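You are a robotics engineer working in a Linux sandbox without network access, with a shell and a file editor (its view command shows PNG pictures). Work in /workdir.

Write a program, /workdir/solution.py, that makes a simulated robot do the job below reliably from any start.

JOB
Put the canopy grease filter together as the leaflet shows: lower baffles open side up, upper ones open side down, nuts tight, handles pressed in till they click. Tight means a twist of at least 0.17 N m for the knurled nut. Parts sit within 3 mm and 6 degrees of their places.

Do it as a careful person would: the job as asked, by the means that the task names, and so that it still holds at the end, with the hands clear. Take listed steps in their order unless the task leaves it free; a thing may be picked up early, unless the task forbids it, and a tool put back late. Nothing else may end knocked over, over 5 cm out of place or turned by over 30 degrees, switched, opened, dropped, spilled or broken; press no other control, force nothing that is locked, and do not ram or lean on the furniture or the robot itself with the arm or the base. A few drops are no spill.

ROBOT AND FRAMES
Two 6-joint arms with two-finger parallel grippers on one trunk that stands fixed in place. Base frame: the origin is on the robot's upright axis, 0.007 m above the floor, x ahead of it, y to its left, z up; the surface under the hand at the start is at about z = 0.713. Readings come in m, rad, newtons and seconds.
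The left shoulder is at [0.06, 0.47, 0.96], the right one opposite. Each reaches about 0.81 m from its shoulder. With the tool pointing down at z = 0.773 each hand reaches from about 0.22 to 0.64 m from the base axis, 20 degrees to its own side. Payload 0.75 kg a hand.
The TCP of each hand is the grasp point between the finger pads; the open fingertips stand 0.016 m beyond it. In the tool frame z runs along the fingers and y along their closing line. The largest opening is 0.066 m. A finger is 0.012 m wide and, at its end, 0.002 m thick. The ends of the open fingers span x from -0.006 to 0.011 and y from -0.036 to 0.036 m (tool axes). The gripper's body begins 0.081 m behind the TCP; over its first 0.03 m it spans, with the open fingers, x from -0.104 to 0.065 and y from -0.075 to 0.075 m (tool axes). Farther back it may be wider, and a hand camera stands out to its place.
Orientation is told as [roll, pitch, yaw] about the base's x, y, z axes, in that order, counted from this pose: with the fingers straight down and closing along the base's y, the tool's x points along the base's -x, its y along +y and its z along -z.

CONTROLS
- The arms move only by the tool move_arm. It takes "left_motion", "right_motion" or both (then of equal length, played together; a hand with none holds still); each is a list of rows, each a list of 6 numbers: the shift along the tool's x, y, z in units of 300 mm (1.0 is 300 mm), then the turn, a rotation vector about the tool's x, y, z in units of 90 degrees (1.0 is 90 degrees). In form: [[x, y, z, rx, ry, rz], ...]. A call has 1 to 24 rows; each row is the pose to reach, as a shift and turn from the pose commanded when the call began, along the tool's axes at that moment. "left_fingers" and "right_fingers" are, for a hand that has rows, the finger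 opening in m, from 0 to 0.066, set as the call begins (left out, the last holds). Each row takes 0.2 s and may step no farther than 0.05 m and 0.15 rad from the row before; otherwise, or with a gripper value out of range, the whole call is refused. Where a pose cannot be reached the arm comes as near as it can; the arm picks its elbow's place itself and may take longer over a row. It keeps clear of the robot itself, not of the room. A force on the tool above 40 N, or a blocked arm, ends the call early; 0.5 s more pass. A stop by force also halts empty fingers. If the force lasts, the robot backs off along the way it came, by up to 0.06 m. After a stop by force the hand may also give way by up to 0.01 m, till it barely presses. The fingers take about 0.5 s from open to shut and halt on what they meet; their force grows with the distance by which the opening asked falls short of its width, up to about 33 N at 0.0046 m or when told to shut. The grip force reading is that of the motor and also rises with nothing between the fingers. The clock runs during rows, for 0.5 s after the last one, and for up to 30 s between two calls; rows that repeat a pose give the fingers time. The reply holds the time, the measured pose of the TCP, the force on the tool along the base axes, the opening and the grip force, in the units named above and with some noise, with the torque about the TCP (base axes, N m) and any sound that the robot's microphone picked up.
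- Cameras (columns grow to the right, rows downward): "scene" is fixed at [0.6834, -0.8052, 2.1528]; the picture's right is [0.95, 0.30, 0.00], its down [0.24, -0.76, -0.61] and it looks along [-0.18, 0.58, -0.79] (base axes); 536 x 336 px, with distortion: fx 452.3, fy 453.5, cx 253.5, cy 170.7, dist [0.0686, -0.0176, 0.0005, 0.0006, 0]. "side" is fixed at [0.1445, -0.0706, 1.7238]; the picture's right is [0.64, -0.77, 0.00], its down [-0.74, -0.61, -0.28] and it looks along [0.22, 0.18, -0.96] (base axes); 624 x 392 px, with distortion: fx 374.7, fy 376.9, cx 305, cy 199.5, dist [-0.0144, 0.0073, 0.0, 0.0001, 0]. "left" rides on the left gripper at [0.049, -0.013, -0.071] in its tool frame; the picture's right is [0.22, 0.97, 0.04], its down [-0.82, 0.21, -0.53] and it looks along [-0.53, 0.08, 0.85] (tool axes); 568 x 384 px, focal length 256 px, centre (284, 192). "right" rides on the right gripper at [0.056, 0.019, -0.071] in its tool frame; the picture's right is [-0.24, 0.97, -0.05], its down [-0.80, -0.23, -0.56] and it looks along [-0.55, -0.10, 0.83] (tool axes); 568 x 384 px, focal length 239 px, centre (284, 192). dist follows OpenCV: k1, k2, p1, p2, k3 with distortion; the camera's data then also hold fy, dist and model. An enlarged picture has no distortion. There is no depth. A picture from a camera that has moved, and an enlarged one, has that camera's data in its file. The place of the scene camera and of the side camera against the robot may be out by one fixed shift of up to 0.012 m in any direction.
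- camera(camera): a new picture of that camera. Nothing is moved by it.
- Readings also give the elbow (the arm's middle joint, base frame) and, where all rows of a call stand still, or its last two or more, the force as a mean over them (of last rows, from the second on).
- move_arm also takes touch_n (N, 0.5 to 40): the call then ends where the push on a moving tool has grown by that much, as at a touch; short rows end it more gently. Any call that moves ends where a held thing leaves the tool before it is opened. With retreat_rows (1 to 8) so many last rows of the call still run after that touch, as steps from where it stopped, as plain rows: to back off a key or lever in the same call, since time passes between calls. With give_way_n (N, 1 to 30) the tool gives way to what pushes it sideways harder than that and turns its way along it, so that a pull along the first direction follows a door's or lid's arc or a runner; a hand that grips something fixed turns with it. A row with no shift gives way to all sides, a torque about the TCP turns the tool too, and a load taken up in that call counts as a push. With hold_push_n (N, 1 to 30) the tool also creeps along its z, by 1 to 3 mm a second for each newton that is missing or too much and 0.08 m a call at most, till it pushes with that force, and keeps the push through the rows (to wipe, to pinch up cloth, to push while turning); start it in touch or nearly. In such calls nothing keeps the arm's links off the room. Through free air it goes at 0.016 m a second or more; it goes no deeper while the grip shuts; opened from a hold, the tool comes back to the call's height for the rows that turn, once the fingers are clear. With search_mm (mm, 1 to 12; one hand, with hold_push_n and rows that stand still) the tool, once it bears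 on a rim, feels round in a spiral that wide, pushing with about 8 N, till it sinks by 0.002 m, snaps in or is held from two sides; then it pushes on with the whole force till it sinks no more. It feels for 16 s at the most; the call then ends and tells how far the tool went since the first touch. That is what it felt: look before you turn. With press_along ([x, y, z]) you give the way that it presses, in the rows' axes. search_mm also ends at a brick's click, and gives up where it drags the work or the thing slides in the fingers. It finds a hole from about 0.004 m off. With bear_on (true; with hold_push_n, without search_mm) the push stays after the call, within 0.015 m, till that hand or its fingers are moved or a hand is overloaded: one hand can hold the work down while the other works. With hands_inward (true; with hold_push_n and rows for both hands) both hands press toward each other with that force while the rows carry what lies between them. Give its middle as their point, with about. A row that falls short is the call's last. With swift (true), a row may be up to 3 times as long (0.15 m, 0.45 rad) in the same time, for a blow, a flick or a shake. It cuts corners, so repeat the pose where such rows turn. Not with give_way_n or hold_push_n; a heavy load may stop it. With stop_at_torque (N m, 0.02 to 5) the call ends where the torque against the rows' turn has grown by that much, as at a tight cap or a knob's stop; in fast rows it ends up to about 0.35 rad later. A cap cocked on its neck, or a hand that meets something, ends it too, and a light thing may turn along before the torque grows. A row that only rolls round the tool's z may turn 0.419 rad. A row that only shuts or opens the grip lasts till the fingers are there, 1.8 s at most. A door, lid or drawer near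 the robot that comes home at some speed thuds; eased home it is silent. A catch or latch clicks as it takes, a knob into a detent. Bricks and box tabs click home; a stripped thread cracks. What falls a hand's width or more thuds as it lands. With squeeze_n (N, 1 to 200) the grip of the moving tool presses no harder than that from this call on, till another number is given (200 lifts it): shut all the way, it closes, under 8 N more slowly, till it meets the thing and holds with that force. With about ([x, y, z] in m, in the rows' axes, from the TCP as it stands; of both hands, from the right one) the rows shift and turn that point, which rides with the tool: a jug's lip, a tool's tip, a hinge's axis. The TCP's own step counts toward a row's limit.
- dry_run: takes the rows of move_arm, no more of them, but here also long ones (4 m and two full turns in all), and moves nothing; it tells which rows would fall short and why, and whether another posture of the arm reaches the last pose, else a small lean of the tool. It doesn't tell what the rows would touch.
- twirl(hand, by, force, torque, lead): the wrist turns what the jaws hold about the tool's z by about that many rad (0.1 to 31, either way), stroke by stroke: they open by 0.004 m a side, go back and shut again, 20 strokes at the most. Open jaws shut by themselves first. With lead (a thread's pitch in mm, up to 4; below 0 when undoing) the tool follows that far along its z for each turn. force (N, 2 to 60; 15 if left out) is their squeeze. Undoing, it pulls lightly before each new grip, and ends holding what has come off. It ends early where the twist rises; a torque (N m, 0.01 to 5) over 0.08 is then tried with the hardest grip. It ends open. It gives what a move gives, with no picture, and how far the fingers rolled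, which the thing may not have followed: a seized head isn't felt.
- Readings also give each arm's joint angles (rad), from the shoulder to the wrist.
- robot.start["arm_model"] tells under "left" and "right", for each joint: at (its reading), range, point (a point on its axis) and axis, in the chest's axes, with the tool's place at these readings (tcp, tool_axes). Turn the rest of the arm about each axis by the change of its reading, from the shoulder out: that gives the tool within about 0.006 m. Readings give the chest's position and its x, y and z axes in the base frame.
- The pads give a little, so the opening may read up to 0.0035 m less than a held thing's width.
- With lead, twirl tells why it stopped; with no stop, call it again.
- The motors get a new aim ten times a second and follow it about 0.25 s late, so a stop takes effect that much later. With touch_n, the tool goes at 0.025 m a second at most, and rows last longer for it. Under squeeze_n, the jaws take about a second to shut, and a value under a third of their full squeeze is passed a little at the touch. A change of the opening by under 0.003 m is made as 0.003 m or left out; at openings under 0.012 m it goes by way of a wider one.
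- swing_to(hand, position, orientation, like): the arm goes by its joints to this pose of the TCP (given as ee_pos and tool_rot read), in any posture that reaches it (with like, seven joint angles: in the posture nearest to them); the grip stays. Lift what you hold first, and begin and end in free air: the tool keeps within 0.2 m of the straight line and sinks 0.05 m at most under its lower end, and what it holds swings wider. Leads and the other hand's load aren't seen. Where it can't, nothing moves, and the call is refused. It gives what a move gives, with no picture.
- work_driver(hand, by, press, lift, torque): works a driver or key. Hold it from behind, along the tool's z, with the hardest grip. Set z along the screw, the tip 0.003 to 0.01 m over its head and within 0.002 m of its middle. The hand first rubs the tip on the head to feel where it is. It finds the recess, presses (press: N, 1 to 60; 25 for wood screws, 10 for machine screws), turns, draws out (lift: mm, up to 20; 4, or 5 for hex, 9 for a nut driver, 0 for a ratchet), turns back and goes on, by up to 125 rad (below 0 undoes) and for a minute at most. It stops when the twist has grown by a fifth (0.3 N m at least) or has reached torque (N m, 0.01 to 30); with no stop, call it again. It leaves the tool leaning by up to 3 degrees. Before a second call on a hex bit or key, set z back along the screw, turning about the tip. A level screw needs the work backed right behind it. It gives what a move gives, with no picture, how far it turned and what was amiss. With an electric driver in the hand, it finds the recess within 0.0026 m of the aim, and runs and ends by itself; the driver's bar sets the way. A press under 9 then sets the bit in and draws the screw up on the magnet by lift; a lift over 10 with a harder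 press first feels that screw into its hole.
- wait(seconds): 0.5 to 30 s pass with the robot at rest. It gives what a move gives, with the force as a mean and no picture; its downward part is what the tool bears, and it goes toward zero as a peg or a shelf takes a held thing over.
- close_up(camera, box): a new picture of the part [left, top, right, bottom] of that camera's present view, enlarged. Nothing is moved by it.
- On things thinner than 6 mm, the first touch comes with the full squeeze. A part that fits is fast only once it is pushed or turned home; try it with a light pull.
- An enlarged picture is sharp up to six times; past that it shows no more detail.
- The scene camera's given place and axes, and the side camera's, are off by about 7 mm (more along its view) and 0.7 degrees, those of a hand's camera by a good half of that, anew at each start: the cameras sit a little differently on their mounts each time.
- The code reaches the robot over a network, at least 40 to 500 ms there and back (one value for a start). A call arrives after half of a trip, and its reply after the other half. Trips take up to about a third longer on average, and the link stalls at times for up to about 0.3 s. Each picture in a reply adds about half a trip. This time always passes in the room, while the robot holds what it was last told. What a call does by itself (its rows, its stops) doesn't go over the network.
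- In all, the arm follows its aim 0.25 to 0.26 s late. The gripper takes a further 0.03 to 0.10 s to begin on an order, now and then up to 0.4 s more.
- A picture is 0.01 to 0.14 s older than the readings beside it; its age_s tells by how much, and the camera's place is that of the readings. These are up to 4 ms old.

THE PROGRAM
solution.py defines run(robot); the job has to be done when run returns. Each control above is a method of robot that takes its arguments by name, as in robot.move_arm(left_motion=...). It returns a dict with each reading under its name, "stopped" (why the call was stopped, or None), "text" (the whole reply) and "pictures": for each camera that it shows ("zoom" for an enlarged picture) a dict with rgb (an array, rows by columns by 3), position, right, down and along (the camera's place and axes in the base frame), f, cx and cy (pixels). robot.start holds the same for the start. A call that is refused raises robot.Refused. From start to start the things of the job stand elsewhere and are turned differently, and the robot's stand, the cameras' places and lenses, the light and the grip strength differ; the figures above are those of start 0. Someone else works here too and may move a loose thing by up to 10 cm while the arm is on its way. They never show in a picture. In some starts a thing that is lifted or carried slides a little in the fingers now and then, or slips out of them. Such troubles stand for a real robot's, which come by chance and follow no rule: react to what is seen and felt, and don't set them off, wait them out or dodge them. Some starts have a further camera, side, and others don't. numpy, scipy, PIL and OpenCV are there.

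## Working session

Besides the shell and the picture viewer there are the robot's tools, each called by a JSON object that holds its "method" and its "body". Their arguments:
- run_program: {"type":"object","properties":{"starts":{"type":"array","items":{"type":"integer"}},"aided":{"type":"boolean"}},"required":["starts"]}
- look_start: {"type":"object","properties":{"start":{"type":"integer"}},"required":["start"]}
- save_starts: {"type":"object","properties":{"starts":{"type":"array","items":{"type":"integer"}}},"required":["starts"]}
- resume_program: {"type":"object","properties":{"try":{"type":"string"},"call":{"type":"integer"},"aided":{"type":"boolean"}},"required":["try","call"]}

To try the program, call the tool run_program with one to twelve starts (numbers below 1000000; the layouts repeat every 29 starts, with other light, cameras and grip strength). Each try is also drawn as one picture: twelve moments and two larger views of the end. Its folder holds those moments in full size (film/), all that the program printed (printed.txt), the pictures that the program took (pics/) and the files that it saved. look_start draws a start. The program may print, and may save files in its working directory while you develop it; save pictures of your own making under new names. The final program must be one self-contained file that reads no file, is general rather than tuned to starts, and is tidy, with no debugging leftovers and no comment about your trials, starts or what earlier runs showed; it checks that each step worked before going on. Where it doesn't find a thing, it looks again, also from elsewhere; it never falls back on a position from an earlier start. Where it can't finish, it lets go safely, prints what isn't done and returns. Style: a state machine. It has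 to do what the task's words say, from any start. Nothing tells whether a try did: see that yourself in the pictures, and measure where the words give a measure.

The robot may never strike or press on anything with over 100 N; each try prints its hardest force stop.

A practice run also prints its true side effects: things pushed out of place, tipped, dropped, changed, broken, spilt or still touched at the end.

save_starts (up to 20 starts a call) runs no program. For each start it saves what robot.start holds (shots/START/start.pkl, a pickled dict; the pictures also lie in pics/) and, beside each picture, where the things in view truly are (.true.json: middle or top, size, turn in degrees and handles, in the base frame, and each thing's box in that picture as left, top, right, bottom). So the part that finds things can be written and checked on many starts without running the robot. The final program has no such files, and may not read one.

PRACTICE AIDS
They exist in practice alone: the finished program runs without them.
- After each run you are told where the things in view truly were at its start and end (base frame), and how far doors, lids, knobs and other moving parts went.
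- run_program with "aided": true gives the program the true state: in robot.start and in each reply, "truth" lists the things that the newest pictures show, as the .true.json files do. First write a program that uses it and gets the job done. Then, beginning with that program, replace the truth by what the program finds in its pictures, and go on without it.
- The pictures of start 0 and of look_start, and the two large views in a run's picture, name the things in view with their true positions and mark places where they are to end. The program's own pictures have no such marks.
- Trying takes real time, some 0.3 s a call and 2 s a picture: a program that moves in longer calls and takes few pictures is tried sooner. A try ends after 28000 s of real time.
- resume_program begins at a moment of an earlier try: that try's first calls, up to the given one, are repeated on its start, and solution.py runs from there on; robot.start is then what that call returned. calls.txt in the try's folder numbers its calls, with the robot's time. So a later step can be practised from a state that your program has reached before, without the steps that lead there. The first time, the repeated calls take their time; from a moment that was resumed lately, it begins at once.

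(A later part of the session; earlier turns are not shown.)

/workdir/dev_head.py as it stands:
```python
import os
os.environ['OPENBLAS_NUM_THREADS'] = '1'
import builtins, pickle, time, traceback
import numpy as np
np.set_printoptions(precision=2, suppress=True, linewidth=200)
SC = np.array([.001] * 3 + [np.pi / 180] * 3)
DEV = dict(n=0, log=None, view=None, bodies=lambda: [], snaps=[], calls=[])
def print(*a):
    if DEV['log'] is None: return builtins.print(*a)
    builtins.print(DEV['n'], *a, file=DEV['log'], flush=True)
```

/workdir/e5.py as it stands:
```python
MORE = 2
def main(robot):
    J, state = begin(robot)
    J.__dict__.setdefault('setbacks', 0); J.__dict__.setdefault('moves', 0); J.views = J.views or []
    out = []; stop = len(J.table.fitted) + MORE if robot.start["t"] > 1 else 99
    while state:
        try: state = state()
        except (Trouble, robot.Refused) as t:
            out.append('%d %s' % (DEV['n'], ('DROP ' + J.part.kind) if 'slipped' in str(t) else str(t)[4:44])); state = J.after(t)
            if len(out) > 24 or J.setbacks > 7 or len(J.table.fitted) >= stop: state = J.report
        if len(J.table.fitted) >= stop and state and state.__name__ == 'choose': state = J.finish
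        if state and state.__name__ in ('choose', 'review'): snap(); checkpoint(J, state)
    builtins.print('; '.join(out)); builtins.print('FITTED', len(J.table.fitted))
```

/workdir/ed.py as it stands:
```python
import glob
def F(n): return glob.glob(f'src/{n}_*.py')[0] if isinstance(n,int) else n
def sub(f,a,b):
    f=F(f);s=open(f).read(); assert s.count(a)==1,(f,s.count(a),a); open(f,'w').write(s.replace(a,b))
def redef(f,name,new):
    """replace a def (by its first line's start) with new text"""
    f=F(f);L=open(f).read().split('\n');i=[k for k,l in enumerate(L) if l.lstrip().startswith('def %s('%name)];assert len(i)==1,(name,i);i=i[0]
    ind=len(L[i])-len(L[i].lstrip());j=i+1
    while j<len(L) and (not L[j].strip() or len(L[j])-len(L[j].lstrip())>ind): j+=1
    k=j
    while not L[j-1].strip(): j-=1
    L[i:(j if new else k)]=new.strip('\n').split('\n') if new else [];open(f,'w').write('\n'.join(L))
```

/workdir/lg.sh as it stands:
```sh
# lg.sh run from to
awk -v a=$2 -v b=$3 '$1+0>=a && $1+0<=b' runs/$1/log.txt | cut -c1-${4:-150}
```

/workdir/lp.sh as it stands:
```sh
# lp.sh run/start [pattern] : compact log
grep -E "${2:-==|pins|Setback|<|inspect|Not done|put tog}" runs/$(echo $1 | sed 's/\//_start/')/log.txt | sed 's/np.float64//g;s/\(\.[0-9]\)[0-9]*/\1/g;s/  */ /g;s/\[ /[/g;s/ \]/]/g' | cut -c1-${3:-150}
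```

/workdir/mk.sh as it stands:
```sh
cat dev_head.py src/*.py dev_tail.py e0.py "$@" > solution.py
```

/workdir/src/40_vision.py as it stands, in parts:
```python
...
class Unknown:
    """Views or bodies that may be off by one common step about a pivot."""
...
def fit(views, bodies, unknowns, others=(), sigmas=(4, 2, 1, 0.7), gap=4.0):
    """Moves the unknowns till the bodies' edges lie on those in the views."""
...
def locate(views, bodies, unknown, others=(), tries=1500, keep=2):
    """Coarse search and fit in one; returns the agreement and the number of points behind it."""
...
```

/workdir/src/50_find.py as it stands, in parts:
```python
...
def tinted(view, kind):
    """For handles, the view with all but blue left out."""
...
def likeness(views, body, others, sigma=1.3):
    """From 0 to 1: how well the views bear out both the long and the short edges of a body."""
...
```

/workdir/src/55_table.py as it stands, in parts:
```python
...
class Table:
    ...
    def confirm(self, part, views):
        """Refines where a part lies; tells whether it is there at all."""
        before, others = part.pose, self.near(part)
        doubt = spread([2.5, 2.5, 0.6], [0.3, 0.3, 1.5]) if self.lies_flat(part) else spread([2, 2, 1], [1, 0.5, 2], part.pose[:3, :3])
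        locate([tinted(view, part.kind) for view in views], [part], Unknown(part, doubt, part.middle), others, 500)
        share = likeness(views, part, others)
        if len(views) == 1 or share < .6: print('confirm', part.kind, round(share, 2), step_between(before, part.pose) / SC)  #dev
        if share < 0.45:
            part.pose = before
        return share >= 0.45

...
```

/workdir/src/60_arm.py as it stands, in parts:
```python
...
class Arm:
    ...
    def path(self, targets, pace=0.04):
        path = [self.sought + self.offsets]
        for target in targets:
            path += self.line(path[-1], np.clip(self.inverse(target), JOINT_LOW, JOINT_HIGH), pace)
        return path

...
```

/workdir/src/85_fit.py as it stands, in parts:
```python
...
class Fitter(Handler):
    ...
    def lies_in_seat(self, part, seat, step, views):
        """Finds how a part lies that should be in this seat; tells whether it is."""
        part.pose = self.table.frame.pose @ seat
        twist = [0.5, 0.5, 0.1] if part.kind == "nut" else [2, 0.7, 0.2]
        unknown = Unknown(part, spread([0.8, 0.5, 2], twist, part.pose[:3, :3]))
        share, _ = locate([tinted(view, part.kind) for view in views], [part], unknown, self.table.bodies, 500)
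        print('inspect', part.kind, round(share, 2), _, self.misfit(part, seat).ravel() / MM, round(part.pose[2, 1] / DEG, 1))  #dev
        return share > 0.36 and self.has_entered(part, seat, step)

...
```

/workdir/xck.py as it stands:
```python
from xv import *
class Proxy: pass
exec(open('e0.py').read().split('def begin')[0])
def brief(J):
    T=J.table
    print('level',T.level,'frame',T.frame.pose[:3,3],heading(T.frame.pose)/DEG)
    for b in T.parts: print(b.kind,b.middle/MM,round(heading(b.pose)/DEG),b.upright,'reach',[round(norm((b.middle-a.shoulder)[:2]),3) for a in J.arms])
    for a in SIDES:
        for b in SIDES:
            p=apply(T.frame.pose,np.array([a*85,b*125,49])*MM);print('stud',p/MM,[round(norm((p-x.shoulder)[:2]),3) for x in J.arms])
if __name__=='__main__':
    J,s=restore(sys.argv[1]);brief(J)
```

```bash
cd /workdir && cat > /tmp/p.py <<'EOF'
import sys; sys.path.insert(0,'.')
from ed import *
sub(85,'''locate([tinted(view, part.kind) for view in views], [part], unknown, self.table.bodies, 500)''','''locate(views, [part], unknown, self.table.bodies, 500)''')
sub(85,'''        return share > 0.36 and self.has_entered''','''        return share > (0.5 if part.kind == "handle" else 0.36) and self.has_entered''')
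sub(55,'''        share = likeness(views, part, others)
        if len(views) == 1 or''','''        share = likeness(views, part, others)
        if part.kind == "handle":
            fit(views, [part], [Unknown(part, doubt / 4, part.middle)], others, (2, 1, 0.7))
        if len(views) == 1 or''')
EOF
python /tmp/p.py; sed -n 60,290p src/55_table.py; cat xsn.py
```

```text
        return min(ways, key=cost)

    def overlaps(self, body, others, least=6 * MM):
        return any(min(other.distance(body.core).min(), 1 if other is self.frame else body.distance(other.core).min())
                   < (MM if "handle" in (body.kind, other.kind) else least) for other in others)

    def lies_flat(self, part):
        return abs(part.bottom - self.level) < 3 * MM and np.abs(part.pose[2, :3]).max() > 0.9995

    def near(self, body):
        """The bodies that may hide some of this one."""
        return [other for other in self.bodies if other is not body and other.distance(body.core).min() < 45 * MM]

    def try_out(self, views, body, doubt, tries=0):
        """Fits a body that may lie about there; tells how like it the best views look."""
        best, others = best_views(views, body), self.near(body)
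        if len(best) < min(len(views), 2):
            return 0
        shown, unknown = [tinted(view, body.kind) for view in best], Unknown(body, doubt, body.middle)
        if tries:
            unknown.move(hunt(shown, [body], unknown, others, tries)[0])
        fit(shown, [body], [unknown], others, (3, 2, 1.2) if doubt[0, 0] > MM ** 2 else (2, 1.2), 6.0)
        return likeness(best, body, others)

    def lying(self, kind, evidence, views):
        """Parts of a kind that may lie as they were laid out, and how like them the views look."""
        bodies = [Body(kind, place) for stance in STANCES.get(kind, [np.eye(4)])
                  for _, place in evidence.matches(Body(kind, raised(stance, self.level)), 3 * self.missing(kind) + 8)]
        play = (3, [10, 5, 5]) if kind == "handle" else ([3, 3, 0.6], [0.2, 0.2, 2])
        return [(self.try_out(views, body, spread(*play, body.pose[:3, :3])), body, 6 * MM) for body in bodies
                if not self.overlaps(body, self.bodies) and (self.area is None or self.room(body.core).min() > -10 * MM)]

    def fallen(self, kind, evidence, views):
        """The same for parts that may lie anyhow."""
        matches = [match for stance in fallen_stances(kind) for match in evidence.matches(Body(kind, raised(stance, self.level)), 2)]
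        bodies = []
        for merit, place in sorted(matches, key=lambda match: -match[0]):
            body = Body(kind, place)
            body.merit = merit  #dev
            if (merit > 0.2 and len(bodies) < 24 and self.room(body.middle) > 0
                    and sum(norm(body.middle - other.middle) < 10 * MM for other in bodies) < 8):
                bodies.append(body)
        found = [(self.try_out(views, body, spread(3, [10, 5, 5], body.pose[:3, :3])) - 0.03, body, MM) for body in bodies]
        return [item for item in found if not self.overlaps(item[1], self.assembly, MM)]

    def yellow_spots(self, views, low, high):
        """The places, on the table or on things, where a nut may lie by its colour."""
        points = np.concatenate([grid(low, high, self.level + height * MM, 3 * MM) for height in range(9, 60, 8)])
        support = np.minimum(points[:, 2] - self.level, self.distance(points - 8 * MM * UP, room=False))
        points = points[(self.room(points) > 7 * MM) & (support < 10 * MM)]
        merits = yellowness(views, points, [body for body in self.bodies if body.kind == "nut"])
        for _ in range(2 * self.missing("nut") + 3):
            if merits.max(initial=0) > 0.02:
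                spot = points[merits.argmax()]
                DEV['merit'] = merits.max()  #dev
                near = norm((points - spot) * [1, 1, 0.6]) < 17 * MM
                yield np.average(points, 0, merits ** 2 * near * (points[:, 2] == spot[2]))
                merits[near] = 0

    def nuts(self, views, low, high):
        """Nuts in all the ways in which they may lie at yellow spots, and how like them the views look."""
        found = []
        for spot in self.yellow_spots(views, low, high):
            lying = spot[2] < self.level + 20 * MM
            leaning = self.distance(spot[None], room=False)[0] < 14 * MM
            for tilt in range(0, 181, 30):
                for rotation in rot_z(np.arange(0, 360, 30 if tilt % 180 else 360) * DEG) @ rot_x(tilt * DEG):
                    body = Body("nut", pose([*spot[:2], self.level]) @ resting("nut", rotation))
                    aloft = Body("nut", shifted(body.pose, spot - body.middle))
                    body.merit = aloft.merit = DEV['merit']  #dev
                    if lying and tilt % 90 == 0:
                        found.append((self.try_out(views, body, spread([3, 3, 1], [0.3, 0.3, 12]), 300), body, MM))
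                    if leaning:
                        found.append((self.try_out(views, aloft, spread(3, 10)) - 0.1, aloft, MM))
        return found

    def find(self, views, low, high, anyhow=False, guesses=(), caution=0.0):
        """Adds the parts still missing that the views show between these corners, or as guessed."""
        @functools.cache
        def evidence(tint):
            shown = [tinted(view, tint) for view in views]
            return Evidence([unexplained(view, self.bodies) for view in shown] if anyhow and not tint else shown, low, high, self.level)

        for kind in filter(self.missing, KIT):
            found = [(self.try_out(views, body, spread([0.3, 0.3, 1], [0.5, 0.7, 0.15], body.pose[:3, :3])), body, MM) for body in map(copy.copy, guesses) if body.kind == kind]
            if found: print('guesses', np.array([f[0] for f in found]))  #dev
            edges = evidence(kind if kind == "handle" else None)
            found += self.lying(kind, edges, views)
            if anyhow:
                found += self.nuts(views, low, high) if kind == "nut" else self.fallen(kind, edges, views)
            if kind == "nut":
                found = [(share + nut_bonus(views, nut), nut, least) for share, nut, least in found if share > 0.5]
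            DEV['found'] = found  #dev
            out, missing = [], self.missing(kind)  #dev
            for share, body, least in sorted(found, key=lambda item: -item[0]):
                if not self.overlaps(body, self.parts, least): out.append('%.2f' % share + ('/%.2f' % body.merit if hasattr(body, 'merit') else ''))  #dev
                if share > LEAST_LIKENESS[kind] + caution and self.missing(kind) and not self.overlaps(body, self.parts, least):
                    self.parts.append(body)
                    if anyhow: print('found', kind, (body.middle - self.level * UP) / MM, round(heading(body.pose) / DEG), body.pose[2, :3])  #dev
            print(kind, *out[:missing], '|', *out[missing:missing + 1])  #dev

    def confirm(self, part, views):
        """Refines where a part lies; tells whether it is there at all."""
        before, others = part.pose, self.near(part)
        doubt = spread([2.5, 2.5, 0.6], [0.3, 0.3, 1.5]) if self.lies_flat(part) else spread([2, 2, 1], [1, 0.5, 2], part.pose[:3, :3])
        locate([tinted(view, part.kind) for view in views], [part], Unknown(part, doubt, part.middle), others, 500)
        share = likeness(views, part, others)
        if part.kind == "handle":
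            fit(views, [part], [Unknown(part, doubt / 4, part.middle)], others, (2, 1, 0.7))
        if len(views) == 1 or share < .6: print('confirm', part.kind, round(share, 2), step_between(before, part.pose) / SC)  #dev
        if share < 0.45:
            part.pose = before
        return share >= 0.45

    def follow_frame(self, views):
        """Finds the frame anew, if the views show it."""
        best = best_views(views, self.frame, 4)
        if not best or coverage(best, self.frame.skin).mean() < 0.7:
            return
        results, places = [], [self.frame.pose]
        for place in places:
            self.set_frame(place)
            share, _ = locate(best, self.assembly, Unknown(self.assembly, spread([6, 6, 0.5], [0.1, 0.1, 3])), self.parts)
            results.append((share, self.frame.pose))
            if share < 0.45 and len(places) == 1:
                matches = Evidence(views, WORK_LOW, WORK_HIGH, self.level).matches(Body("frame", pose(self.level * UP)), 4)
                places += [place for _, place in matches]
        share, place = max(results, key=lambda result: result[0])
        print('follow', round(share, 2), step_between(places[0], place) / SC)  #dev
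        self.set_frame(place if share > 0.4 else places[0])

    def update(self, views, low, high, guesses, caution=0.0):
        """Drops the parts that the views no longer show at their places, and seeks all that are missing."""
        self.follow_frame(views)
        for part in list(self.parts):
            if coverage(views, part.core).min() > 0.6 and not self.confirm(part, best_views(views, part)):
                self.parts.remove(part)
        self.find(views, low, high, True, guesses, caution)

    def check_face(self, views, baffle):
        """Corrects which way up a baffle lies, by all views of it so far; tells how sure that is."""
        if abs(baffle.pose[2, 2]) < 0.9:
            return 9
        for view in best_views(views, baffle, 10):
            baffle.reliefs[view.pose.tobytes()] = relief(view, baffle, self.near(baffle))
        votes = sum(np.clip((value - 0.1) / 0.06, -1.5, 1) for value in baffle.reliefs.values() if value is not None)
        if votes and (votes > 0) != baffle.upright:
            print('flip', baffle.middle, np.array([v for v in baffle.reliefs.values() if v]))  #dev
            baffle.pose = baffle.pose @ UPSIDE_DOWN
            doubt = spread([6, 1, 0.5], [0.2, 0.2, 0.5], baffle.pose[:3, :3])
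            locate(best_views(views, baffle), [baffle], Unknown(baffle, doubt), self.near(baffle))
        return abs(votes)

    def shows_collar(self, view, nut):
        """Whether a close view shows a collar on top of this nut."""
        turned = Body("nut", flipped(nut) if nut.upright else nut.pose)
        locate([view], [turned], Unknown(turned, spread([1.5, 1.5, 1], 0.3), turned.middle), tries=500)
        outline = Outline(view, turned, gap=2.0)
        support = outline.support()[np.abs(norm(outline.local[:, :2]) - COLLAR * MM) < MM]
        return support.sum() > 0.5 * len(support)

    def find_bounds(self, views):
        """Finds the foot of the wall on the left and that of the leaflet behind the parts."""
        corners = np.concatenate([body.corners for body in self.bodies])
        line = Body("line", pose(self.level * UP), Shape([box((-205, 205), (0, 0.3), (0, 0.3))], spacing=4 * MM))

        def foot(low, high, way, play):
            for _, place in Evidence(views, low, high, self.level).matches(line, 40):
                turned = wrap(heading(place) - way, np.pi)
                place = pose(place[:3, 3], rot_z(way + turned))
                x, y, _ = apply(inv(place), corners).T
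                if abs(turned) < play and -0.12 < y[np.abs(x) < 0.17].max(initial=-1) < 6 * MM:
                    yield place

        x, y, _ = self.frame.pose[:3, 3]
        self.wall = next(foot((0.15, corners[:, 1].max() - 0.05), (0.9, 0.9), 0, 0.35), pose([0, corners[:, 1].max(), 0]))
        across = heading(self.wall) - np.pi / 2
        self.leaflet = next((place for place in foot((x + 0.12, -0.15), (0.9, 0.6), across, 0.07) if abs(place[1, 3] - y) < 0.13),
                            pose([corners[np.abs(corners[:, 1] - y) < 0.17, 0].max(), y, 0], rot_z(across)))
        corners = np.r_[corners, apply(self.leaflet, [(-0.35, -0.005, 0), (0.35, -0.005, 0)])]
        self.area = cv2.convexHull(np.float32(corners[:, :2]))[:, 0]
        print("bounds", [(v[:2, 3], round(heading(v) / DEG)) for v in (self.wall, self.leaflet)])  #dev

    def inside(self, point):
        """How far a point lies within the part of the table on which the kit was laid out."""
        return cv2.pointPolygonTest(self.area, tuple(point[:2].tolist()), True)

    def room(self, points):
        """How far points stay from the wall, the leaning leaflet and the robot's own base plate."""
        wall = -apply(inv(self.wall), points)[..., 1]
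        local = apply(inv(self.leaflet), points)
        leaflet = np.maximum(np.abs(local[..., 0]) - 0.22, 0.6 * (points[..., 2] - self.level) - 0.8 * local[..., 1])
        plate = np.maximum(points[..., 0] - 0.175, points[..., 2] - 0.86)
        return np.minimum(np.minimum(wall, leaflet), plate)

    def distance(self, points, ignore=(), room=True):
        """How far points stay from the room and all things in it, up to 25 mm."""
        result = np.minimum(self.room(points) + (not room), 25 * MM)
        x, y, z = np.moveaxis(points, -1, 0)
        for body in self.bodies:
            if body not in ignore:
                low, high = body.corners.min(0) - 25 * MM, body.corners.max(0) + 25 * MM
                near = (z < high[2]) & (y > low[1]) & (y < high[1]) & (x > low[0]) & (x < high[0])
                if near.any():
                    result[near] = np.minimum(result[near], body.distance(points[near]))
        return result

    def clearance(self, places, opening, ignore=()):
        """How much room a hand has at each of these poses; it needs more, the farther from its fingertips."""
        points = carried(places, HULL + opening * HULL_OPENING)
        above_table = np.where(HULL_OPENING[:, 1] == 0, points[..., 2] - self.level, 1)
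        return (np.minimum(self.distance(points, ignore), above_table) - 0.04 * (TIP[2] - HULL[:, 2])).min(-1)

    def free_spots(self, part, up, count=40000):
        """Poses at which the part, with this direction of it upright, would lie clear of all else; and by how much."""
        cell, low = 2 * MM, self.area.min(0) - 0.2
        free = np.zeros(((np.ptp(self.area, axis=0) + 0.4) / cell).astype(int)[::-1], np.uint8)
        cv2.fillConvexPoly(free, np.int32((self.area - low) / cell), 1)
        for body in self.bodies:
            if body is not part and body not in part.riders:
                cv2.fillConvexPoly(free, cv2.convexHull(np.int32((body.corners[:, :2] - low) / cell)), 0)
        lying = Body(part.kind, resting(part.kind, righting(up)))
        spots = np.c_[RANDOM.uniform(self.area.min(0), self.area.max(0), (count, 2)), np.full(count, self.level)]
        places = pose(spots, rot_z(RANDOM.uniform(-np.pi, np.pi, count)))
        distances = cv2.distanceTransform(free, cv2.DIST_L2, 3) * cell
        for points in (lying.corners, np.r_[lying.skin, lying.core]):
            column, row = np.moveaxis((carried(places, points)[..., :2] - low) / cell, -1, 0).astype(int)
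            room = distances[row, column].min(1)
            places, room = places[room > 5 * MM], room[room > 5 * MM]
        return places @ lying.pose, room
from xrev import *
DEV['log']=open('/dev/null','w')
def surveys(pat):
    seen=set()
    for d in sorted(glob.glob('runs/'+pat))[::-1]:
        r=d[5:]
        if r[4:] in seen or not glob.glob(d+'/ck/*') or 'resume' in open(d+'/log.txt').read(200): continue
        seen.add(r[4:]);n=min(int(f.split('/')[-1][:-4]) for f in glob.glob(d+'/ck/*.pkl'))
        try: J,_=restore(f'{d}/ck/{n}.pkl')
        except Exception as e: continue
        vs=[]
        for s in record(r)['snaps']:
            if s['n']<=n and s['cam']!='fixed':
                v=loadview(r,s);a=getattr(J,s['cam'])
                if v.focal<1.2*a.lens.focal:
                    p=json.load(open(record(r)['files'][s['n']][:-4]+'.json'));v.pose=a.forward(a.inverse(camera_pose(p)@inv(a.told_mount))+a.offsets)@a.mount;vs.append(v)
        yield r,J,vs
if __name__=='__main__':
  for r,J,vs in surveys(sys.argv[1]):
    T=J.table;old=T.of_kind('nut')
    for p in old: T.parts.remove(p)
    t=time.time();T.find(vs,WORK_LOW,WORK_HIGH);f=DEV['found']
    def best(p,up): return max([s for s,b,_ in f if norm(b.middle-p.middle)<.01 and b.upright==up],default=0)
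    builtins.print(r,'%.0fs'%(time.time()-t),' '.join('%.2f/%.2f'%(best(p,1),best(p,0)) for p in old),'false %.2f %.2f'%max([(s,b.merit) for s,b,_ in f if min(norm(b.middle-p.middle) for p in old)>.015],default=(0,0)))
```

```bash
cd /workdir && sed -i 's/^MORE = .*/MORE = 1/' e5.py; sh mk.sh e5.py; cp -r src old/src_047
```

```text
(no output)
```

{"method": "run_program", "body": {"starts": [116,117,118,119,120,121,122,123,125,126,127,128]}}

```text
start 116: the program ran to its end; ended at 1942 s after 1268 calls; force stops 0; side effects: gf nut4 is still touched; picture: runs/047_start116/film.png
truly, at the start (base frame, m): 
truly, at the end (base frame, m): filter frame middle [0.383, 0.185, 0.739], turned -84.0 degrees; baffle middle [0.394, 0.089, 0.724], turned -84.0 degrees; baffle middle [0.389, 0.137, 0.724], turned -84.0 degrees; baffle middle [0.384, 0.184, 0.724], turned -84.0 degrees; baffle middle [0.379, 0.232, 0.724], turned -84.0 degrees; baffle middle [0.374, 0.28, 0.724], turned -84.0 degrees; baffle middle [0.385, 0.159, 0.743], turned 96.0 degrees; baffle middle [0.376, 0.255, 0.743], turned -84.0 degrees; baffle middle [0.391, 0.112, 0.743], turned 96.0 degrees; baffle middle [0.381, 0.208, 0.743], turned 96.0 degrees; spacer comb middle [0.468, 0.193, 0.74], turned 96.0 degrees; clamp bar middle [0.467, 0.194, 0.754], turned -84.0 degrees; spacer comb middle [0.299, 0.175, 0.74], turned -84.0 degrees; clamp bar middle [0.299, 0.175, 0.754], turned -84.0 degrees; filter handle middle [0.517, 0.202, 0.735], turned 82.0 degrees; filter handle middle [0.552, 0.197, 0.735], turned 82.0 degrees
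215 baffle is not where it was; 491 strip does not lie in its seat; 846 nut sits askew in the fingers; 865 nut sits askew in the fingers; 882 nut sits askew in the fingers; 904 nut sits askew in the fingers; 921 nut sits askew in the fingers; 940 nut sits askew in the fingers; 958 nut sits askew in the fingers; 976 nut sits askew in the fingers; 995 nut sits askew in the fingers; 1014 nut sits askew in the fingers; 1033 nut sits askew in the fingers; 1049 nut sits askew in the fingers; 1068 nut sits askew in the fingers; 1088 nut sits askew in the fingers; 1110 nut sits askew in the fingers; 1129 nut sits askew in the fingers; 1148 nut sits askew in the fingers; 1169 nut sits askew in the fingers; 1188 nut sits askew in the fingers; 1208 nut sits askew in the fingers; 1226 nut sits askew in the fingers; 1247 nut sits askew in the fingers; 1268 nut sits askew in the fingers
FITTED 16
calls 1268 real 2385 cpu 95

start 117: the program ran to its end; ended at 2962 s after 1445 calls; force stops 0; side effects: none; picture: runs/047_start117/film.png
truly, at the start (base frame, m): 
truly, at the end (base frame, m): filter frame middle [0.389, 0.2, 0.739], turned -99.0 degrees; baffle middle [0.398, 0.247, 0.724], turned -99.0 degrees; baffle middle [0.382, 0.152, 0.724], turned -99.0 degrees; baffle middle [0.39, 0.199, 0.724], turned 81.0 degrees; baffle middle [0.373, 0.106, 0.724], turned 81.0 degrees; baffle middle [0.405, 0.294, 0.724], turned -99.0 degrees; baffle middle [0.392, 0.224, 0.743], turned 81.0 degrees; baffle middle [0.377, 0.128, 0.743], turned 81.0 degrees; baffle middle [0.385, 0.175, 0.743], turned 81.0 degrees; baffle middle [0.401, 0.27, 0.743], turned 81.0 degrees; spacer comb middle [0.306, 0.213, 0.741], turned -99.0 degrees; clamp bar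 middle [0.473, 0.187, 0.754], turned -99.0 degrees; spacer comb middle [0.473, 0.186, 0.741], turned 81.0 degrees; clamp bar middle [0.305, 0.214, 0.754], turned -99.0 degrees; filter handle middle [0.473, 0.187, 0.769], turned 81.0 degrees; filter handle middle [0.202, 0.09, 0.719], turned 81.0 degrees
146 baffle does not go in; 171 baffle is not where it was; 260 DROP baffle; 343 comb does not lie in its seat; 576 strip does not lie in its seat; 1163 handle's pins don't find their holes; 1203 frame is not where it was; 1250 and can get at the handle; 1263 and can get at the handle; 1273 and can get at the handle; 1287 and can get at the handle; 1304 and can get at the handle; 1325 and can get at the handle; 1385 and can get at the handle; 1445 and can get at the handle
FITTED 18
calls 1445 real 3781 cpu 251

start 118: the program ran to its end; ended at 3673 s after 1804 calls; force stops 0; side effects: none; picture: runs/047_start118/film.png
truly, at the start (base frame, m): 
truly, at the end (base frame, m): filter frame middle [0.406, 0.211, 0.736], turned -93.0 degrees; baffle middle [0.404, 0.162, 0.721], turned -93.0 degrees; baffle middle [0.407, 0.258, 0.721], turned -93.0 degrees; baffle middle [0.406, 0.21, 0.721], turned -93.0 degrees; baffle middle [0.401, 0.114, 0.721], turned 87.0 degrees; baffle middle [0.411, 0.307, 0.721], turned -93.0 degrees; baffle middle [0.407, 0.233, 0.74], turned 87.0 degrees; baffle middle [0.41, 0.281, 0.74], turned 87.0 degrees; baffle middle [0.402, 0.138, 0.74], turned 87.0 degrees; baffle middle [0.405, 0.185, 0.74], turned 87.0 degrees; spacer comb middle [0.49, 0.206, 0.738], turned -93.0 degrees; clamp bar middle [0.491, 0.206, 0.751], turned -93.0 degrees; spacer comb middle [0.32, 0.215, 0.738], turned -93.0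 degrees; clamp bar middle [0.321, 0.215, 0.751], turned -93.0 degrees; filter handle middle [0.321, 0.215, 0.766], turned 87.0 degrees; filter handle middle [0.491, 0.206, 0.766], turned 87.0 degrees
1050 handle's pins don't find their holes; 1200 e is no part left for the handles; 1356 handle's pins don't find their holes; 1445 e is no part left for the handles; 1463 handle is not between the fingers; 1543 handle is not between the fingers; 1615 e is no part left for the handles; 1690 handle is not where it was
FITTED 19
calls 1804 real 4397 cpu 364

start 119: the program ran to its end; ended at 2885 s after 1445 calls; force stops 0; side effects: gf nut1 is still touched; picture: runs/047_start119/film.png
truly, at the start (base frame, m): 
truly, at the end (base frame, m): filter frame middle [0.359, 0.193, 0.74], turned -92.0 degrees; baffle middle [0.358, 0.145, 0.725], turned -92.0 degrees; baffle middle [0.359, 0.193, 0.725], turned -92.0 degrees; baffle middle [0.361, 0.241, 0.725], turned -92.0 degrees; baffle middle [0.363, 0.289, 0.725], turned -92.0 degrees; baffle middle [0.355, 0.097, 0.725], turned 88.0 degrees; baffle middle [0.362, 0.265, 0.744], turned 88.0 degrees; baffle middle [0.36, 0.216, 0.744], turned 88.0 degrees; baffle middle [0.356, 0.12, 0.744], turned 88.0 degrees; baffle middle [0.358, 0.168, 0.744], turned 88.0 degrees; spacer comb middle [0.274, 0.196, 0.741], turned 88.0 degrees; clamp bar middle [0.444, 0.191, 0.755], turned -92.0 degrees; spacer comb middle [0.444, 0.19, 0.741], turned 88.0 degrees; clamp bar middle [0.274, 0.196, 0.755], turned 88.0 degrees; filter handle middle [0.512, 0.185, 0.736], turned 92.0 degrees; filter handle middle [0.547, 0.187, 0.736], turned 92.0 degrees
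132 DROP baffle; 302 comb does not go on; 304 DROP comb; 363 DROP comb; 468 comb does not lie in its seat; 730 strip does not lie in its seat; 807 strip does not go on; 868 strip does not lie in its seat; 1116 nut sits askew in the fingers; 1138 nut sits askew in the fingers; 1154 nut sits askew in the fingers; 1176 nut sits askew in the fingers; 1195 nut sits askew in the fingers; 1215 nut sits askew in the fingers; 1236 nut sits askew in the fingers; 1255 nut sits askew in the fingers; 1276 nut sits askew in the fingers; 1299 nut sits askew in the fingers; 1322 nut sits askew in the fingers; 1343 nut sits askew in the fingers; 1362 nut sits askew in the fingers; 1381 nut sits askew in the fingers; 1404 nut sits askew in the fingers; 1423 nut sits askew in the fingers; 1445 nut sits askew in the fingers
FITTED 15
calls 1445 real 3382 cpu 270

start 120: the program ran to its end; ended at 3036 s after 1506 calls; force stops 0; side effects: none; picture: runs/047_start120/film.png
truly, at the start (base frame, m): 
truly, at the end (base frame, m): filter frame middle [0.408, 0.212, 0.754], turned -102.0 degrees; baffle middle [0.398, 0.165, 0.739], turned -102.0 degrees; baffle middle [0.419, 0.258, 0.739], turned 78.0 degrees; baffle middle [0.387, 0.118, 0.739], turned -102.0 degrees; baffle middle [0.429, 0.305, 0.739], turned 78.0 degrees; baffle middle [0.407, 0.212, 0.739], turned -102.0 degrees; baffle middle [0.412, 0.236, 0.758], turned 78.0 degrees; baffle middle [0.393, 0.141, 0.758], turned 78.0 degrees; baffle middle [0.423, 0.282, 0.758], turned 78.0 degrees; baffle middle [0.403, 0.188, 0.758], turned 78.0 degrees; spacer comb middle [0.49, 0.194, 0.755], turned 78.0 degrees; clamp bar middle [0.49, 0.194, 0.769], turned -102.0 degrees; spacer comb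 middle [0.325, 0.23, 0.755], turned -102.0 degrees; clamp bar middle [0.325, 0.23, 0.769], turned -103.0 degrees; filter handle middle [0.49, 0.194, 0.783], turned 78.0 degrees; filter handle middle [0.174, 0.266, 0.734], turned 91.0 degrees
70 nut is not between the fingers; 459 fingers don't get round the handle; 523 strip does not lie in its seat; 541 strip does not lie in its seat; 581 strip does not lie in its seat; 1068 frame is not where it was; 1192 handle is not where it was; 1244 left arm stopped in row 21 (left hand): ; 1246 left arm stopped in row 3 (left hand): t; 1328 handle's pins don't find their holes; 1375 and can get at the handle; 1416 and can get at the handle; 1474 and can get at the handle; 1506 handle is not where it was
FITTED 18
calls 1506 real 3685 cpu 288

start 121: the program ran to its end; ended at 3153 s after 1176 calls; force stops 0; side effects: gf baffle9 is still touched; picture: runs/047_start121/film.png
truly, at the start (base frame, m): 
truly, at the end (base frame, m): filter frame middle [0.465, 0.21, 0.755], turned -89.0 degrees; baffle middle [0.467, 0.162, 0.74], turned -89.0 degrees; baffle middle [0.466, 0.21, 0.74], turned -89.0 degrees; baffle middle [0.464, 0.306, 0.74], turned 91.0 degrees; baffle middle [0.468, 0.114, 0.74], turned -89.0 degrees; baffle middle [0.464, 0.259, 0.74], turned 91.0 degrees; baffle middle [0.464, 0.283, 0.759], turned 91.0 degrees; baffle middle [0.466, 0.187, 0.759], turned 91.0 degrees; baffle middle [0.464, 0.139, 0.763], turned -89.0 degrees; baffle middle [0.469, 0.14, 0.793], turned -88.0 degrees; spacer comb middle [0.551, 0.213, 0.757], turned -89.0 degrees; clamp bar middle [0.64, 0.472, 0.733], turned -97.0 degrees; spacer comb middle [0.38, 0.209, 0.757], turned -89.0 degrees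; clamp bar middle [0.684, 0.468, 0.733], turned -93.0 degrees; filter handle middle [0.569, 0.464, 0.752], turned 91.0 degrees; filter handle middle [0.605, 0.464, 0.752], turned 91.0 degrees
138 baffle does not go in; 440 baffle does not lie in its seat; 619 baffle does not go in; 760 baffle does not go in; 863 baffle does not lie in its seat; 889 baffle is not between the fingers; 973 baffle does not go in; 1031 baffle does not go in; 1106 baffle does not go in; 1176 baffle does not go in
FITTED 9
calls 1176 real 3921 cpu 945

start 122: the program ran to its end; ended at 3861 s after 1756 calls; force stops 0; side effects: none; picture: runs/047_start122/film.png
truly, at the start (base frame, m): 
truly, at the end (base frame, m): filter frame middle [0.419, 0.095, 0.739], turned -105.0 degrees; baffle middle [0.407, 0.048, 0.724], turned -105.0 degrees; baffle middle [0.418, 0.095, 0.724], turned -104.0 degrees; baffle middle [0.432, 0.141, 0.724], turned -105.0 degrees; baffle middle [0.395, 0.003, 0.724], turned -104.0 degrees; baffle middle [0.444, 0.188, 0.724], turned 75.0 degrees; baffle middle [0.426, 0.119, 0.743], turned 75.0 degrees; baffle middle [0.438, 0.165, 0.743], turned 76.0 degrees; baffle middle [0.402, 0.025, 0.743], turned 76.0 degrees; baffle middle [0.413, 0.071, 0.743], turned 76.0 degrees; spacer comb middle [0.501, 0.074, 0.741], turned -105.0 degrees; clamp bar middle [0.336, 0.116, 0.754], turned -105.0 degrees; spacer comb middle [0.336, 0.117, 0.741], turned -105.0 degrees; clamp bar middle [0.501, 0.074, 0.754], turned 75.0 degrees; filter handle middle [0.731, 0.434, 0.719], turned -68.0 degrees; filter handle middle [0.276, 0.246, 0.736], turned -103.0 degrees
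800 nut binds before it is down
FITTED 16
calls 1756 real 3847 cpu 243

start 123: the program ran to its end; ended at 2466 s after 1303 calls; force stops 0; side effects: none; picture: runs/047_start123/film.png
truly, at the start (base frame, m): 
truly, at the end (base frame, m): filter frame middle [0.37, 0.167, 0.753], turned -94.0 degrees; baffle middle [0.367, 0.12, 0.738], turned -94.0 degrees; baffle middle [0.374, 0.215, 0.738], turned 86.0 degrees; baffle middle [0.362, 0.072, 0.738], turned -94.0 degrees; baffle middle [0.37, 0.167, 0.738], turned -94.0 degrees; baffle middle [0.377, 0.263, 0.738], turned -94.0 degrees; baffle middle [0.369, 0.143, 0.757], turned 86.0 degrees; baffle middle [0.37, 0.191, 0.757], turned 86.0 degrees; baffle middle [0.365, 0.096, 0.757], turned 86.0 degrees; baffle middle [0.375, 0.239, 0.757], turned 86.0 degrees; spacer comb middle [0.284, 0.173, 0.755], turned -94.0 degrees; clamp bar middle [0.285, 0.173, 0.768], turned -94.0 degrees; spacer comb middle [0.454, 0.161, 0.755], turned -94.0 degrees; clamp bar middle [0.454, 0.161, 0.768], turned -94.0 degrees; filter handle middle [0.454, 0.161, 0.783], turned 86.0 degrees; filter handle middle [0.285, 0.173, 0.783], turned 86.0 degrees
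447 baffle does not lie in its seat; 557 strip does not lie in its seat; 598 strip does not lie in its seat; 1071 fingers don't get round the handle; 1172 handle's pins don't find their holes
FITTED 19
calls 1303 real 3282 cpu 186

start 125: the program ran to its end; ended at 2413 s after 1204 calls; force stops 0; side effects: none; picture: runs/047_start125/film.png
truly, at the start (base frame, m): 
truly, at the end (base frame, m): filter frame middle [0.422, 0.231, 0.753], turned -104.0 degrees; baffle middle [0.433, 0.277, 0.738], turned 76.0 degrees; baffle middle [0.41, 0.184, 0.738], turned 75.0 degrees; baffle middle [0.422, 0.23, 0.738], turned 76.0 degrees; baffle middle [0.445, 0.323, 0.738], turned 76.0 degrees; baffle middle [0.398, 0.137, 0.738], turned 76.0 degrees; baffle middle [0.404, 0.16, 0.757], turned 76.0 degrees; baffle middle [0.427, 0.254, 0.757], turned 76.0 degrees; baffle middle [0.44, 0.301, 0.757], turned 76.0 degrees; baffle middle [0.415, 0.207, 0.757], turned 76.0 degrees; spacer comb middle [0.504, 0.21, 0.754], turned -104.0 degrees; clamp bar middle [0.504, 0.209, 0.768], turned -104.0 degrees; spacer comb middle [0.339, 0.251, 0.754], turned -104.0 degrees; clamp bar middle [0.339, 0.252, 0.768], turned -105.0 degrees; filter handle middle [0.504, 0.209, 0.782], turned 76.0 degrees; filter handle middle [0.339, 0.252, 0.782], turned 76.0 degrees
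193 baffle is not where it was; 432 DROP baffle; 474 baffle is not where it was; 496 baffle is not where it was; 519 baffle is not where it was; 539 baffle is not where it was; 560 baffle is not where it was; 647 strip does not lie in its seat; 687 strip does not lie in its seat
FITTED 19
calls 1204 real 3521 cpu 551

start 126: the program ran to its end; ended at 1624 s after 971 calls; force stops 0; side effects: none; picture: runs/047_start126/film.png
truly, at the start (base frame, m): 
truly, at the end (base frame, m): filter frame middle [0.411, 0.206, 0.747], turned -99.0 degrees; baffle middle [0.405, 0.159, 0.732], turned -99.0 degrees; baffle middle [0.417, 0.254, 0.732], turned -99.0 degrees; baffle middle [0.397, 0.112, 0.732], turned -99.0 degrees; baffle middle [0.426, 0.302, 0.732], turned -99.0 degrees; baffle middle [0.411, 0.207, 0.732], turned -99.0 degrees; baffle middle [0.422, 0.278, 0.751], turned 82.0 degrees; baffle middle [0.408, 0.183, 0.751], turned 82.0 degrees; baffle middle [0.415, 0.231, 0.751], turned 82.0 degrees; baffle middle [0.401, 0.136, 0.751], turned 82.0 degrees; spacer comb middle [0.495, 0.194, 0.749], turned -98.0 degrees; clamp bar middle [0.495, 0.194, 0.762], turned -99.0 degrees; spacer comb middle [0.327, 0.219, 0.749], turned -99.0 degrees; clamp bar middle [0.327, 0.22, 0.762], turned -98.0 degrees; filter handle middle [0.327, 0.22, 0.777], turned 82.0 degrees; filter handle middle [0.495, 0.194, 0.777], turned 81.0 degrees
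156 baffle is not between the fingers
FITTED 19
calls 971 real 2243 cpu 64

start 127: the program did not end by itself; ended at 526 s after 199 calls; force stops 0; side effects: none; picture: runs/047_start127/film.png
truly, at the start (base frame, m): 
truly, at the end (base frame, m):

start 128: the program ran to its end; ended at 1944 s after 1111 calls; force stops 0; side effects: none; picture: runs/047_start128/film.png
truly, at the start (base frame, m): 
truly, at the end (base frame, m): filter frame middle [0.433, 0.223, 0.738], turned -90.0 degrees; baffle middle [0.432, 0.175, 0.723], turned -90.0 degrees; baffle middle [0.432, 0.223, 0.723], turned -90.0 degrees; baffle middle [0.434, 0.319, 0.723], turned 90.0 degrees; baffle middle [0.433, 0.126, 0.723], turned -90.0 degrees; baffle middle [0.434, 0.271, 0.723], turned -90.0 degrees; baffle middle [0.433, 0.246, 0.742], turned 90.0 degrees; baffle middle [0.433, 0.199, 0.742], turned 90.0 degrees; baffle middle [0.433, 0.15, 0.742], turned 90.0 degrees; baffle middle [0.434, 0.294, 0.742], turned 90.0 degrees; spacer comb middle [0.517, 0.222, 0.739], turned -90.0 degrees; clamp bar middle [0.518, 0.222, 0.753], turned -90.0 degrees; spacer comb middle [0.347, 0.222, 0.739], turned -90.0 degrees; clamp bar middle [0.348, 0.223, 0.753], turned -90.0 degrees; filter handle middle [0.348, 0.223, 0.767], turned 90.0 degrees; filter handle middle [0.518, 0.222, 0.767], turned 90.0 degrees
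351 fingers don't get round the comb; 880 nut binds before it is down
FITTED 19
calls 1111 real 2768 cpu 107
```

```bash
cd /workdir; tail -5 runs/047_start127/log.txt | cut -c1-200; cat runs/047_start127/printed.txt | tail -5; tail -3 runs/047_start127/calls.txt | cut -c1-250; ls runs/047_start127; sh lg.sh 047_start116 826 884 | sed 's/  */ /g' | cut -c1-170
```

```text
199 block 0.76 | 0.36
199 found handle [409.36 133.08  22.43] -86 [0.   0.44 0.9 ]
199 found handle [431.38 134.76  12.81] 94 [-0.03 -0.95  0.3 ]
199 handle 0.67/0.35 0.58/0.35 | 0.21/0.35
199 == clear block 0.0
197 521.5 s close_up
198 525.0 s move_arm
199 525.4 s close_up
calls.txt
ck
film
film.png
log.txt
pics
printed.txt
solution.py
829 take left baffle room 12.5 (0, array([1.6 , 2.26])) (2, array([1.41, 0.77])) w 29.4 0.0 [-0.18 0.78 -0.54 0.07 0.43 -0.13]
834 frame 0.75 1654 [-0.51 1.97 -0.18 -0.11 0.01 -0.09] [-0.4 0.04 -0.15 -0.03 -0.01 0.04] [ 0.81 427. ]
834 == fetch nuts 0.0 left [0.53 0.37] [-3.03 -1.75 3. ] [ 0. 0. -1.]
836 confirm nut 0.88 [ 1.38 -1.02 0.68 -0.03 0.07 0.06]
840 take left nut room 15.8 (1, array([0.08, 1.18])) (0, array([0.56, 0.23])) w 22.7 3.2 [ 0.07 0.4 0.13 0.11 -0.15 -0.03]
842 load [0.91] 134 [-0.08 -0.16 0.06 0.01 -0. -0. ]
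845 frame 0.82 657 [ 1.22 -0.55 0.57 0.21 0.04 -0.11] [ 0.03 0.13 -0.2 -0.01 -0. 0.04] [ 0.91 282. ]
846 load [0.83 0.83] 176 [-0.28 -0.13 0.06 -0.02 0. 0. ]
846 frame 0.76 468 [-0.06 -0.04 0.06 0.03 0.03 -0.04] [-0.18 0.37 -0.65 -0.01 -0.03 0.1 ] [ 0.79 209. ]
846 Setback: the nut sits askew in the fingers
846 spot 600 0.42 [0.34 0.37]
848 load [0.89] 134 [ 0.17 0.05 -0.1 0. -0.01 -0. ]
851 == fetch nuts 0.0 left [0.34 0.37] [-3.5 0. 3. ] [ 0. 0. -1.]
853 confirm nut 0.9 [-0.83 0.15 0.31 0.07 -0.01 0.03]
860 take left nut room 15.8 (1, array([1.05, 0.41])) (2, array([2.03, 0.31])) w 22.7 -0.8 [-0.55 0.69 -0.35 0.17 0.2 0.2 ]
862 load [0.91] 133 [-0.28 -0.08 -0.25 0.01 -0. -0. ]
864 frame 0.8 665 [ 0.24 -0.35 0.77 0.26 0.03 -0.04] [-0. 0.1 -0.12 -0.01 0. -0.03] [ 0.91 273. ]
865 load [0.83 0.83] 165 [-0.19 -0.01 0.21 -0. 0.03 0. ]
865 frame 0.76 463 [-0.13 0.03 -0.14 0.01 0.01 -0.02] [-0.2 0.32 -0.61 -0.02 -0.03 0.05] [ 0.79 208. ]
865 Setback: the nut sits askew in the fingers
865 spot 600 0.5 [0.38 0.38]
867 load [0.9] 134 [ 0.11 -0.07 -0.13 0. -0.01 -0. ]
870 == fetch nuts 0.0 left [0.38 0.38] [-3.5 0. 3. ] [ 0. 0. -1.]
872 confirm nut 0.88 [-0.66 0.11 0.34 0.06 0.02 -0.01]
877 take left nut room 15.8 (0, array([0.7 , 0.51])) (2, array([0.79, 0.5 ])) w 22.7 4.1 [ 0.62 -0.58 -0.31 -0.16 -0.2 0.08]
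879 load [0.87] 132 [-0.8 -0.04 -0.43 -0. -0.01 -0. ]
881 frame 0.8 667 [ 0.16 -0.63 0.4 0.19 0.05 -0.01] [ 0. 0.15 -0.24 -0.01 0. 0.03] [ 0.92 275. ]
882 load [0.82 0.81] 172 [-0.22 -0.01 0.27 -0.01 0. 0. ]
882 frame 0.75 489 [-0.03 0.08 0.05 0.05 0.01 -0.04] [-0.24 0.3 -0.66 -0.01 -0.03 0.03] [ 0.79 218. ]
882 Setback: the nut sits askew in the fingers
882 spot 600 0.41 [0.35 0.38]
884 load [0.88] 134 [ 0.19 -0.04 -0.17 -0.01 0. -0. ]
```

```bash
cd /workdir && free -m | head -2; cat /sys/fs/cgroup/memory.max /sys/fs/cgroup/memory.peak /sys/fs/cgroup/memory.events 2>/dev/null | tr '\n' ' '; ls -la --time-style=full-iso runs/047_start127/ck runs/047_start127/log.txt runs/047_start127/calls.txt | cut -c23- | tail -6; cat xdry.py; ( /usr/bin/time -v timeout 100 python xdry.py 047/127:199 2>&1 | grep -v "^\s" | tail -8 | cut -c1-160 )
```

```text
               total        used        free      shared  buff/cache   available
Mem:            3984         385        3551          13         287        3599
nt 46576 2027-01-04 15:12:23.597804257 +0000 170.pkl
nt 18624 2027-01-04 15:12:59.475841336 +0000 183.pkl
nt 47176 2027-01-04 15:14:02.881808445 +0000 199.pkl
nt 16108 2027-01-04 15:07:10.787507605 +0000 64.pkl
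nt 16488 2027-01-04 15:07:33.380671735 +0000 79.pkl
nt 44876 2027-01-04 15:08:17.757793888 +0000 94.pkl
from xpl import *
# plan the next action offline
class Stop(Exception): pass
def dry(J):
    def take(arm,part,g): builtins.print('   TAKE',arm.name,part.kind,(part.middle[:2]/MM).round(),apply(g,TIP)/MM,g[:3,2]);raise Stop
    def drag(part,arm,place,shift): builtins.print('   DRAG',arm.name,part.kind,(apply(place,TIP)-J.table.level*UP)/MM,place[:3,2],shift/MM);part.move_to(shifted(part.pose,shift))
    J.take=take;J.drag=drag;J.review=J.choose;s=J.choose;J.moves=36;t=time.time()
    try:
        while s.__name__!='finish': s=s()
    except Stop: pass
    except Trouble as e: builtins.print('   T',e)
    builtins.print('   %.1f s'%(time.time()-t))
if __name__=='__main__':
  for a in sys.argv[1:]:
    J,n=ck(a);builtins.print(a,n);dry(J)
bash: line 545: /usr/bin/time: No such file or directory
```

```bash
cd /workdir && sh lp.sh 047/127 '==|Setback|bounds|spot' | head -12; cat xpl.py | head -30; ls runs/047_start127/film | head -3
```

```text
64 bounds [(array([0.5, 0.5]), -6), (array([0.6, 0.1]), -96)]
64 == clear block 0.0
75 Setback: there is no room to put the block down
94 == clear block 0.0
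102 Setback: there is no room to put the block down
118 == clear block 0.1
126 Setback: there is no room to put the block down
142 == clear block 0.0
149 Setback: there is no room to put the block down
170 == clear block 0.0
178 Setback: there is no room to put the block down
199 == clear block 0.0
from xck import *
def ck(a):
    r,n=a.replace('/','_start').split(':');ns=sorted(int(f.split('/')[-1][:-4]) for f in glob.glob(f'runs/{r}/ck/*.pkl'))
    n=min(ns,key=lambda k:abs(k-int(n)));return restore(f'runs/{r}/ck/{n}.pkl')[0],n
def planpic(J,text,s=0.62):
    T=J.table;im=np.full((int(700*s),int(1000*s),3),255,np.uint8)
    px=lambda p:np.int32(np.c_[(0.7-np.asarray(p)[:,1])*1000*s,(0.85-np.asarray(p)[:,0])*1000*s]*8)
    col=dict(frame=(0,0,0),baffle=(0,150,0),comb=(150,0,150),strip=(255,0,0),nut=(200,150,0),handle=(0,0,255),block=(120,120,120))
    for b in T.bodies:
        if b in T.fitted and b.kind!='nut': continue
        cv2.polylines(im,[cv2.convexHull(px(b.corners))],True,col[b.kind] if b.upright or b.kind!='baffle' else (0,190,220),1 if T.lies_flat(b) else 2,16,3)
    cv2.polylines(im,[px(apply(T.wall,[(-1,0,0),(1,0,0)])),px(apply(T.leaflet,[(-.21,0,0),(.21,0,0)]))],False,(255,128,0),1,16,3)
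    cv2.polylines(im,[px(T.area)],True,(220,220,220),1,16,3)
    for a in J.arms: cv2.circle(im,tuple(px([a.shoulder])[0].tolist()),int(594*s*8),(220,220,255),1,16,3)
    cv2.putText(im,text,(3,15),0,0.5,(255,0,255),1);return im
if __name__=='__main__':
    ims=[]
    for a in sys.argv[1:]:
        J,n=ck(a);ims.append(planpic(J,a.split(':')[0]+' %d %s'%(n,J.step.name)))
        print(a,J.step.name,[((p.middle[:2]*1000).round().tolist(),round(J.best_grasp(p,J.goals)[0],1)) for p in J.table.parts if J.wanted(p)])
    tile(ims,'tmp/a.png',2,1)
00_0s.png
01_19s.png
02_49s.png
```

```bash
cd /workdir && sed -i '/^        print(a,J.step.name/d' xpl.py && python xpl.py 047/127:64 047/117:1250 047/120:1375 047/122:1500
```

```text
(no output)
```

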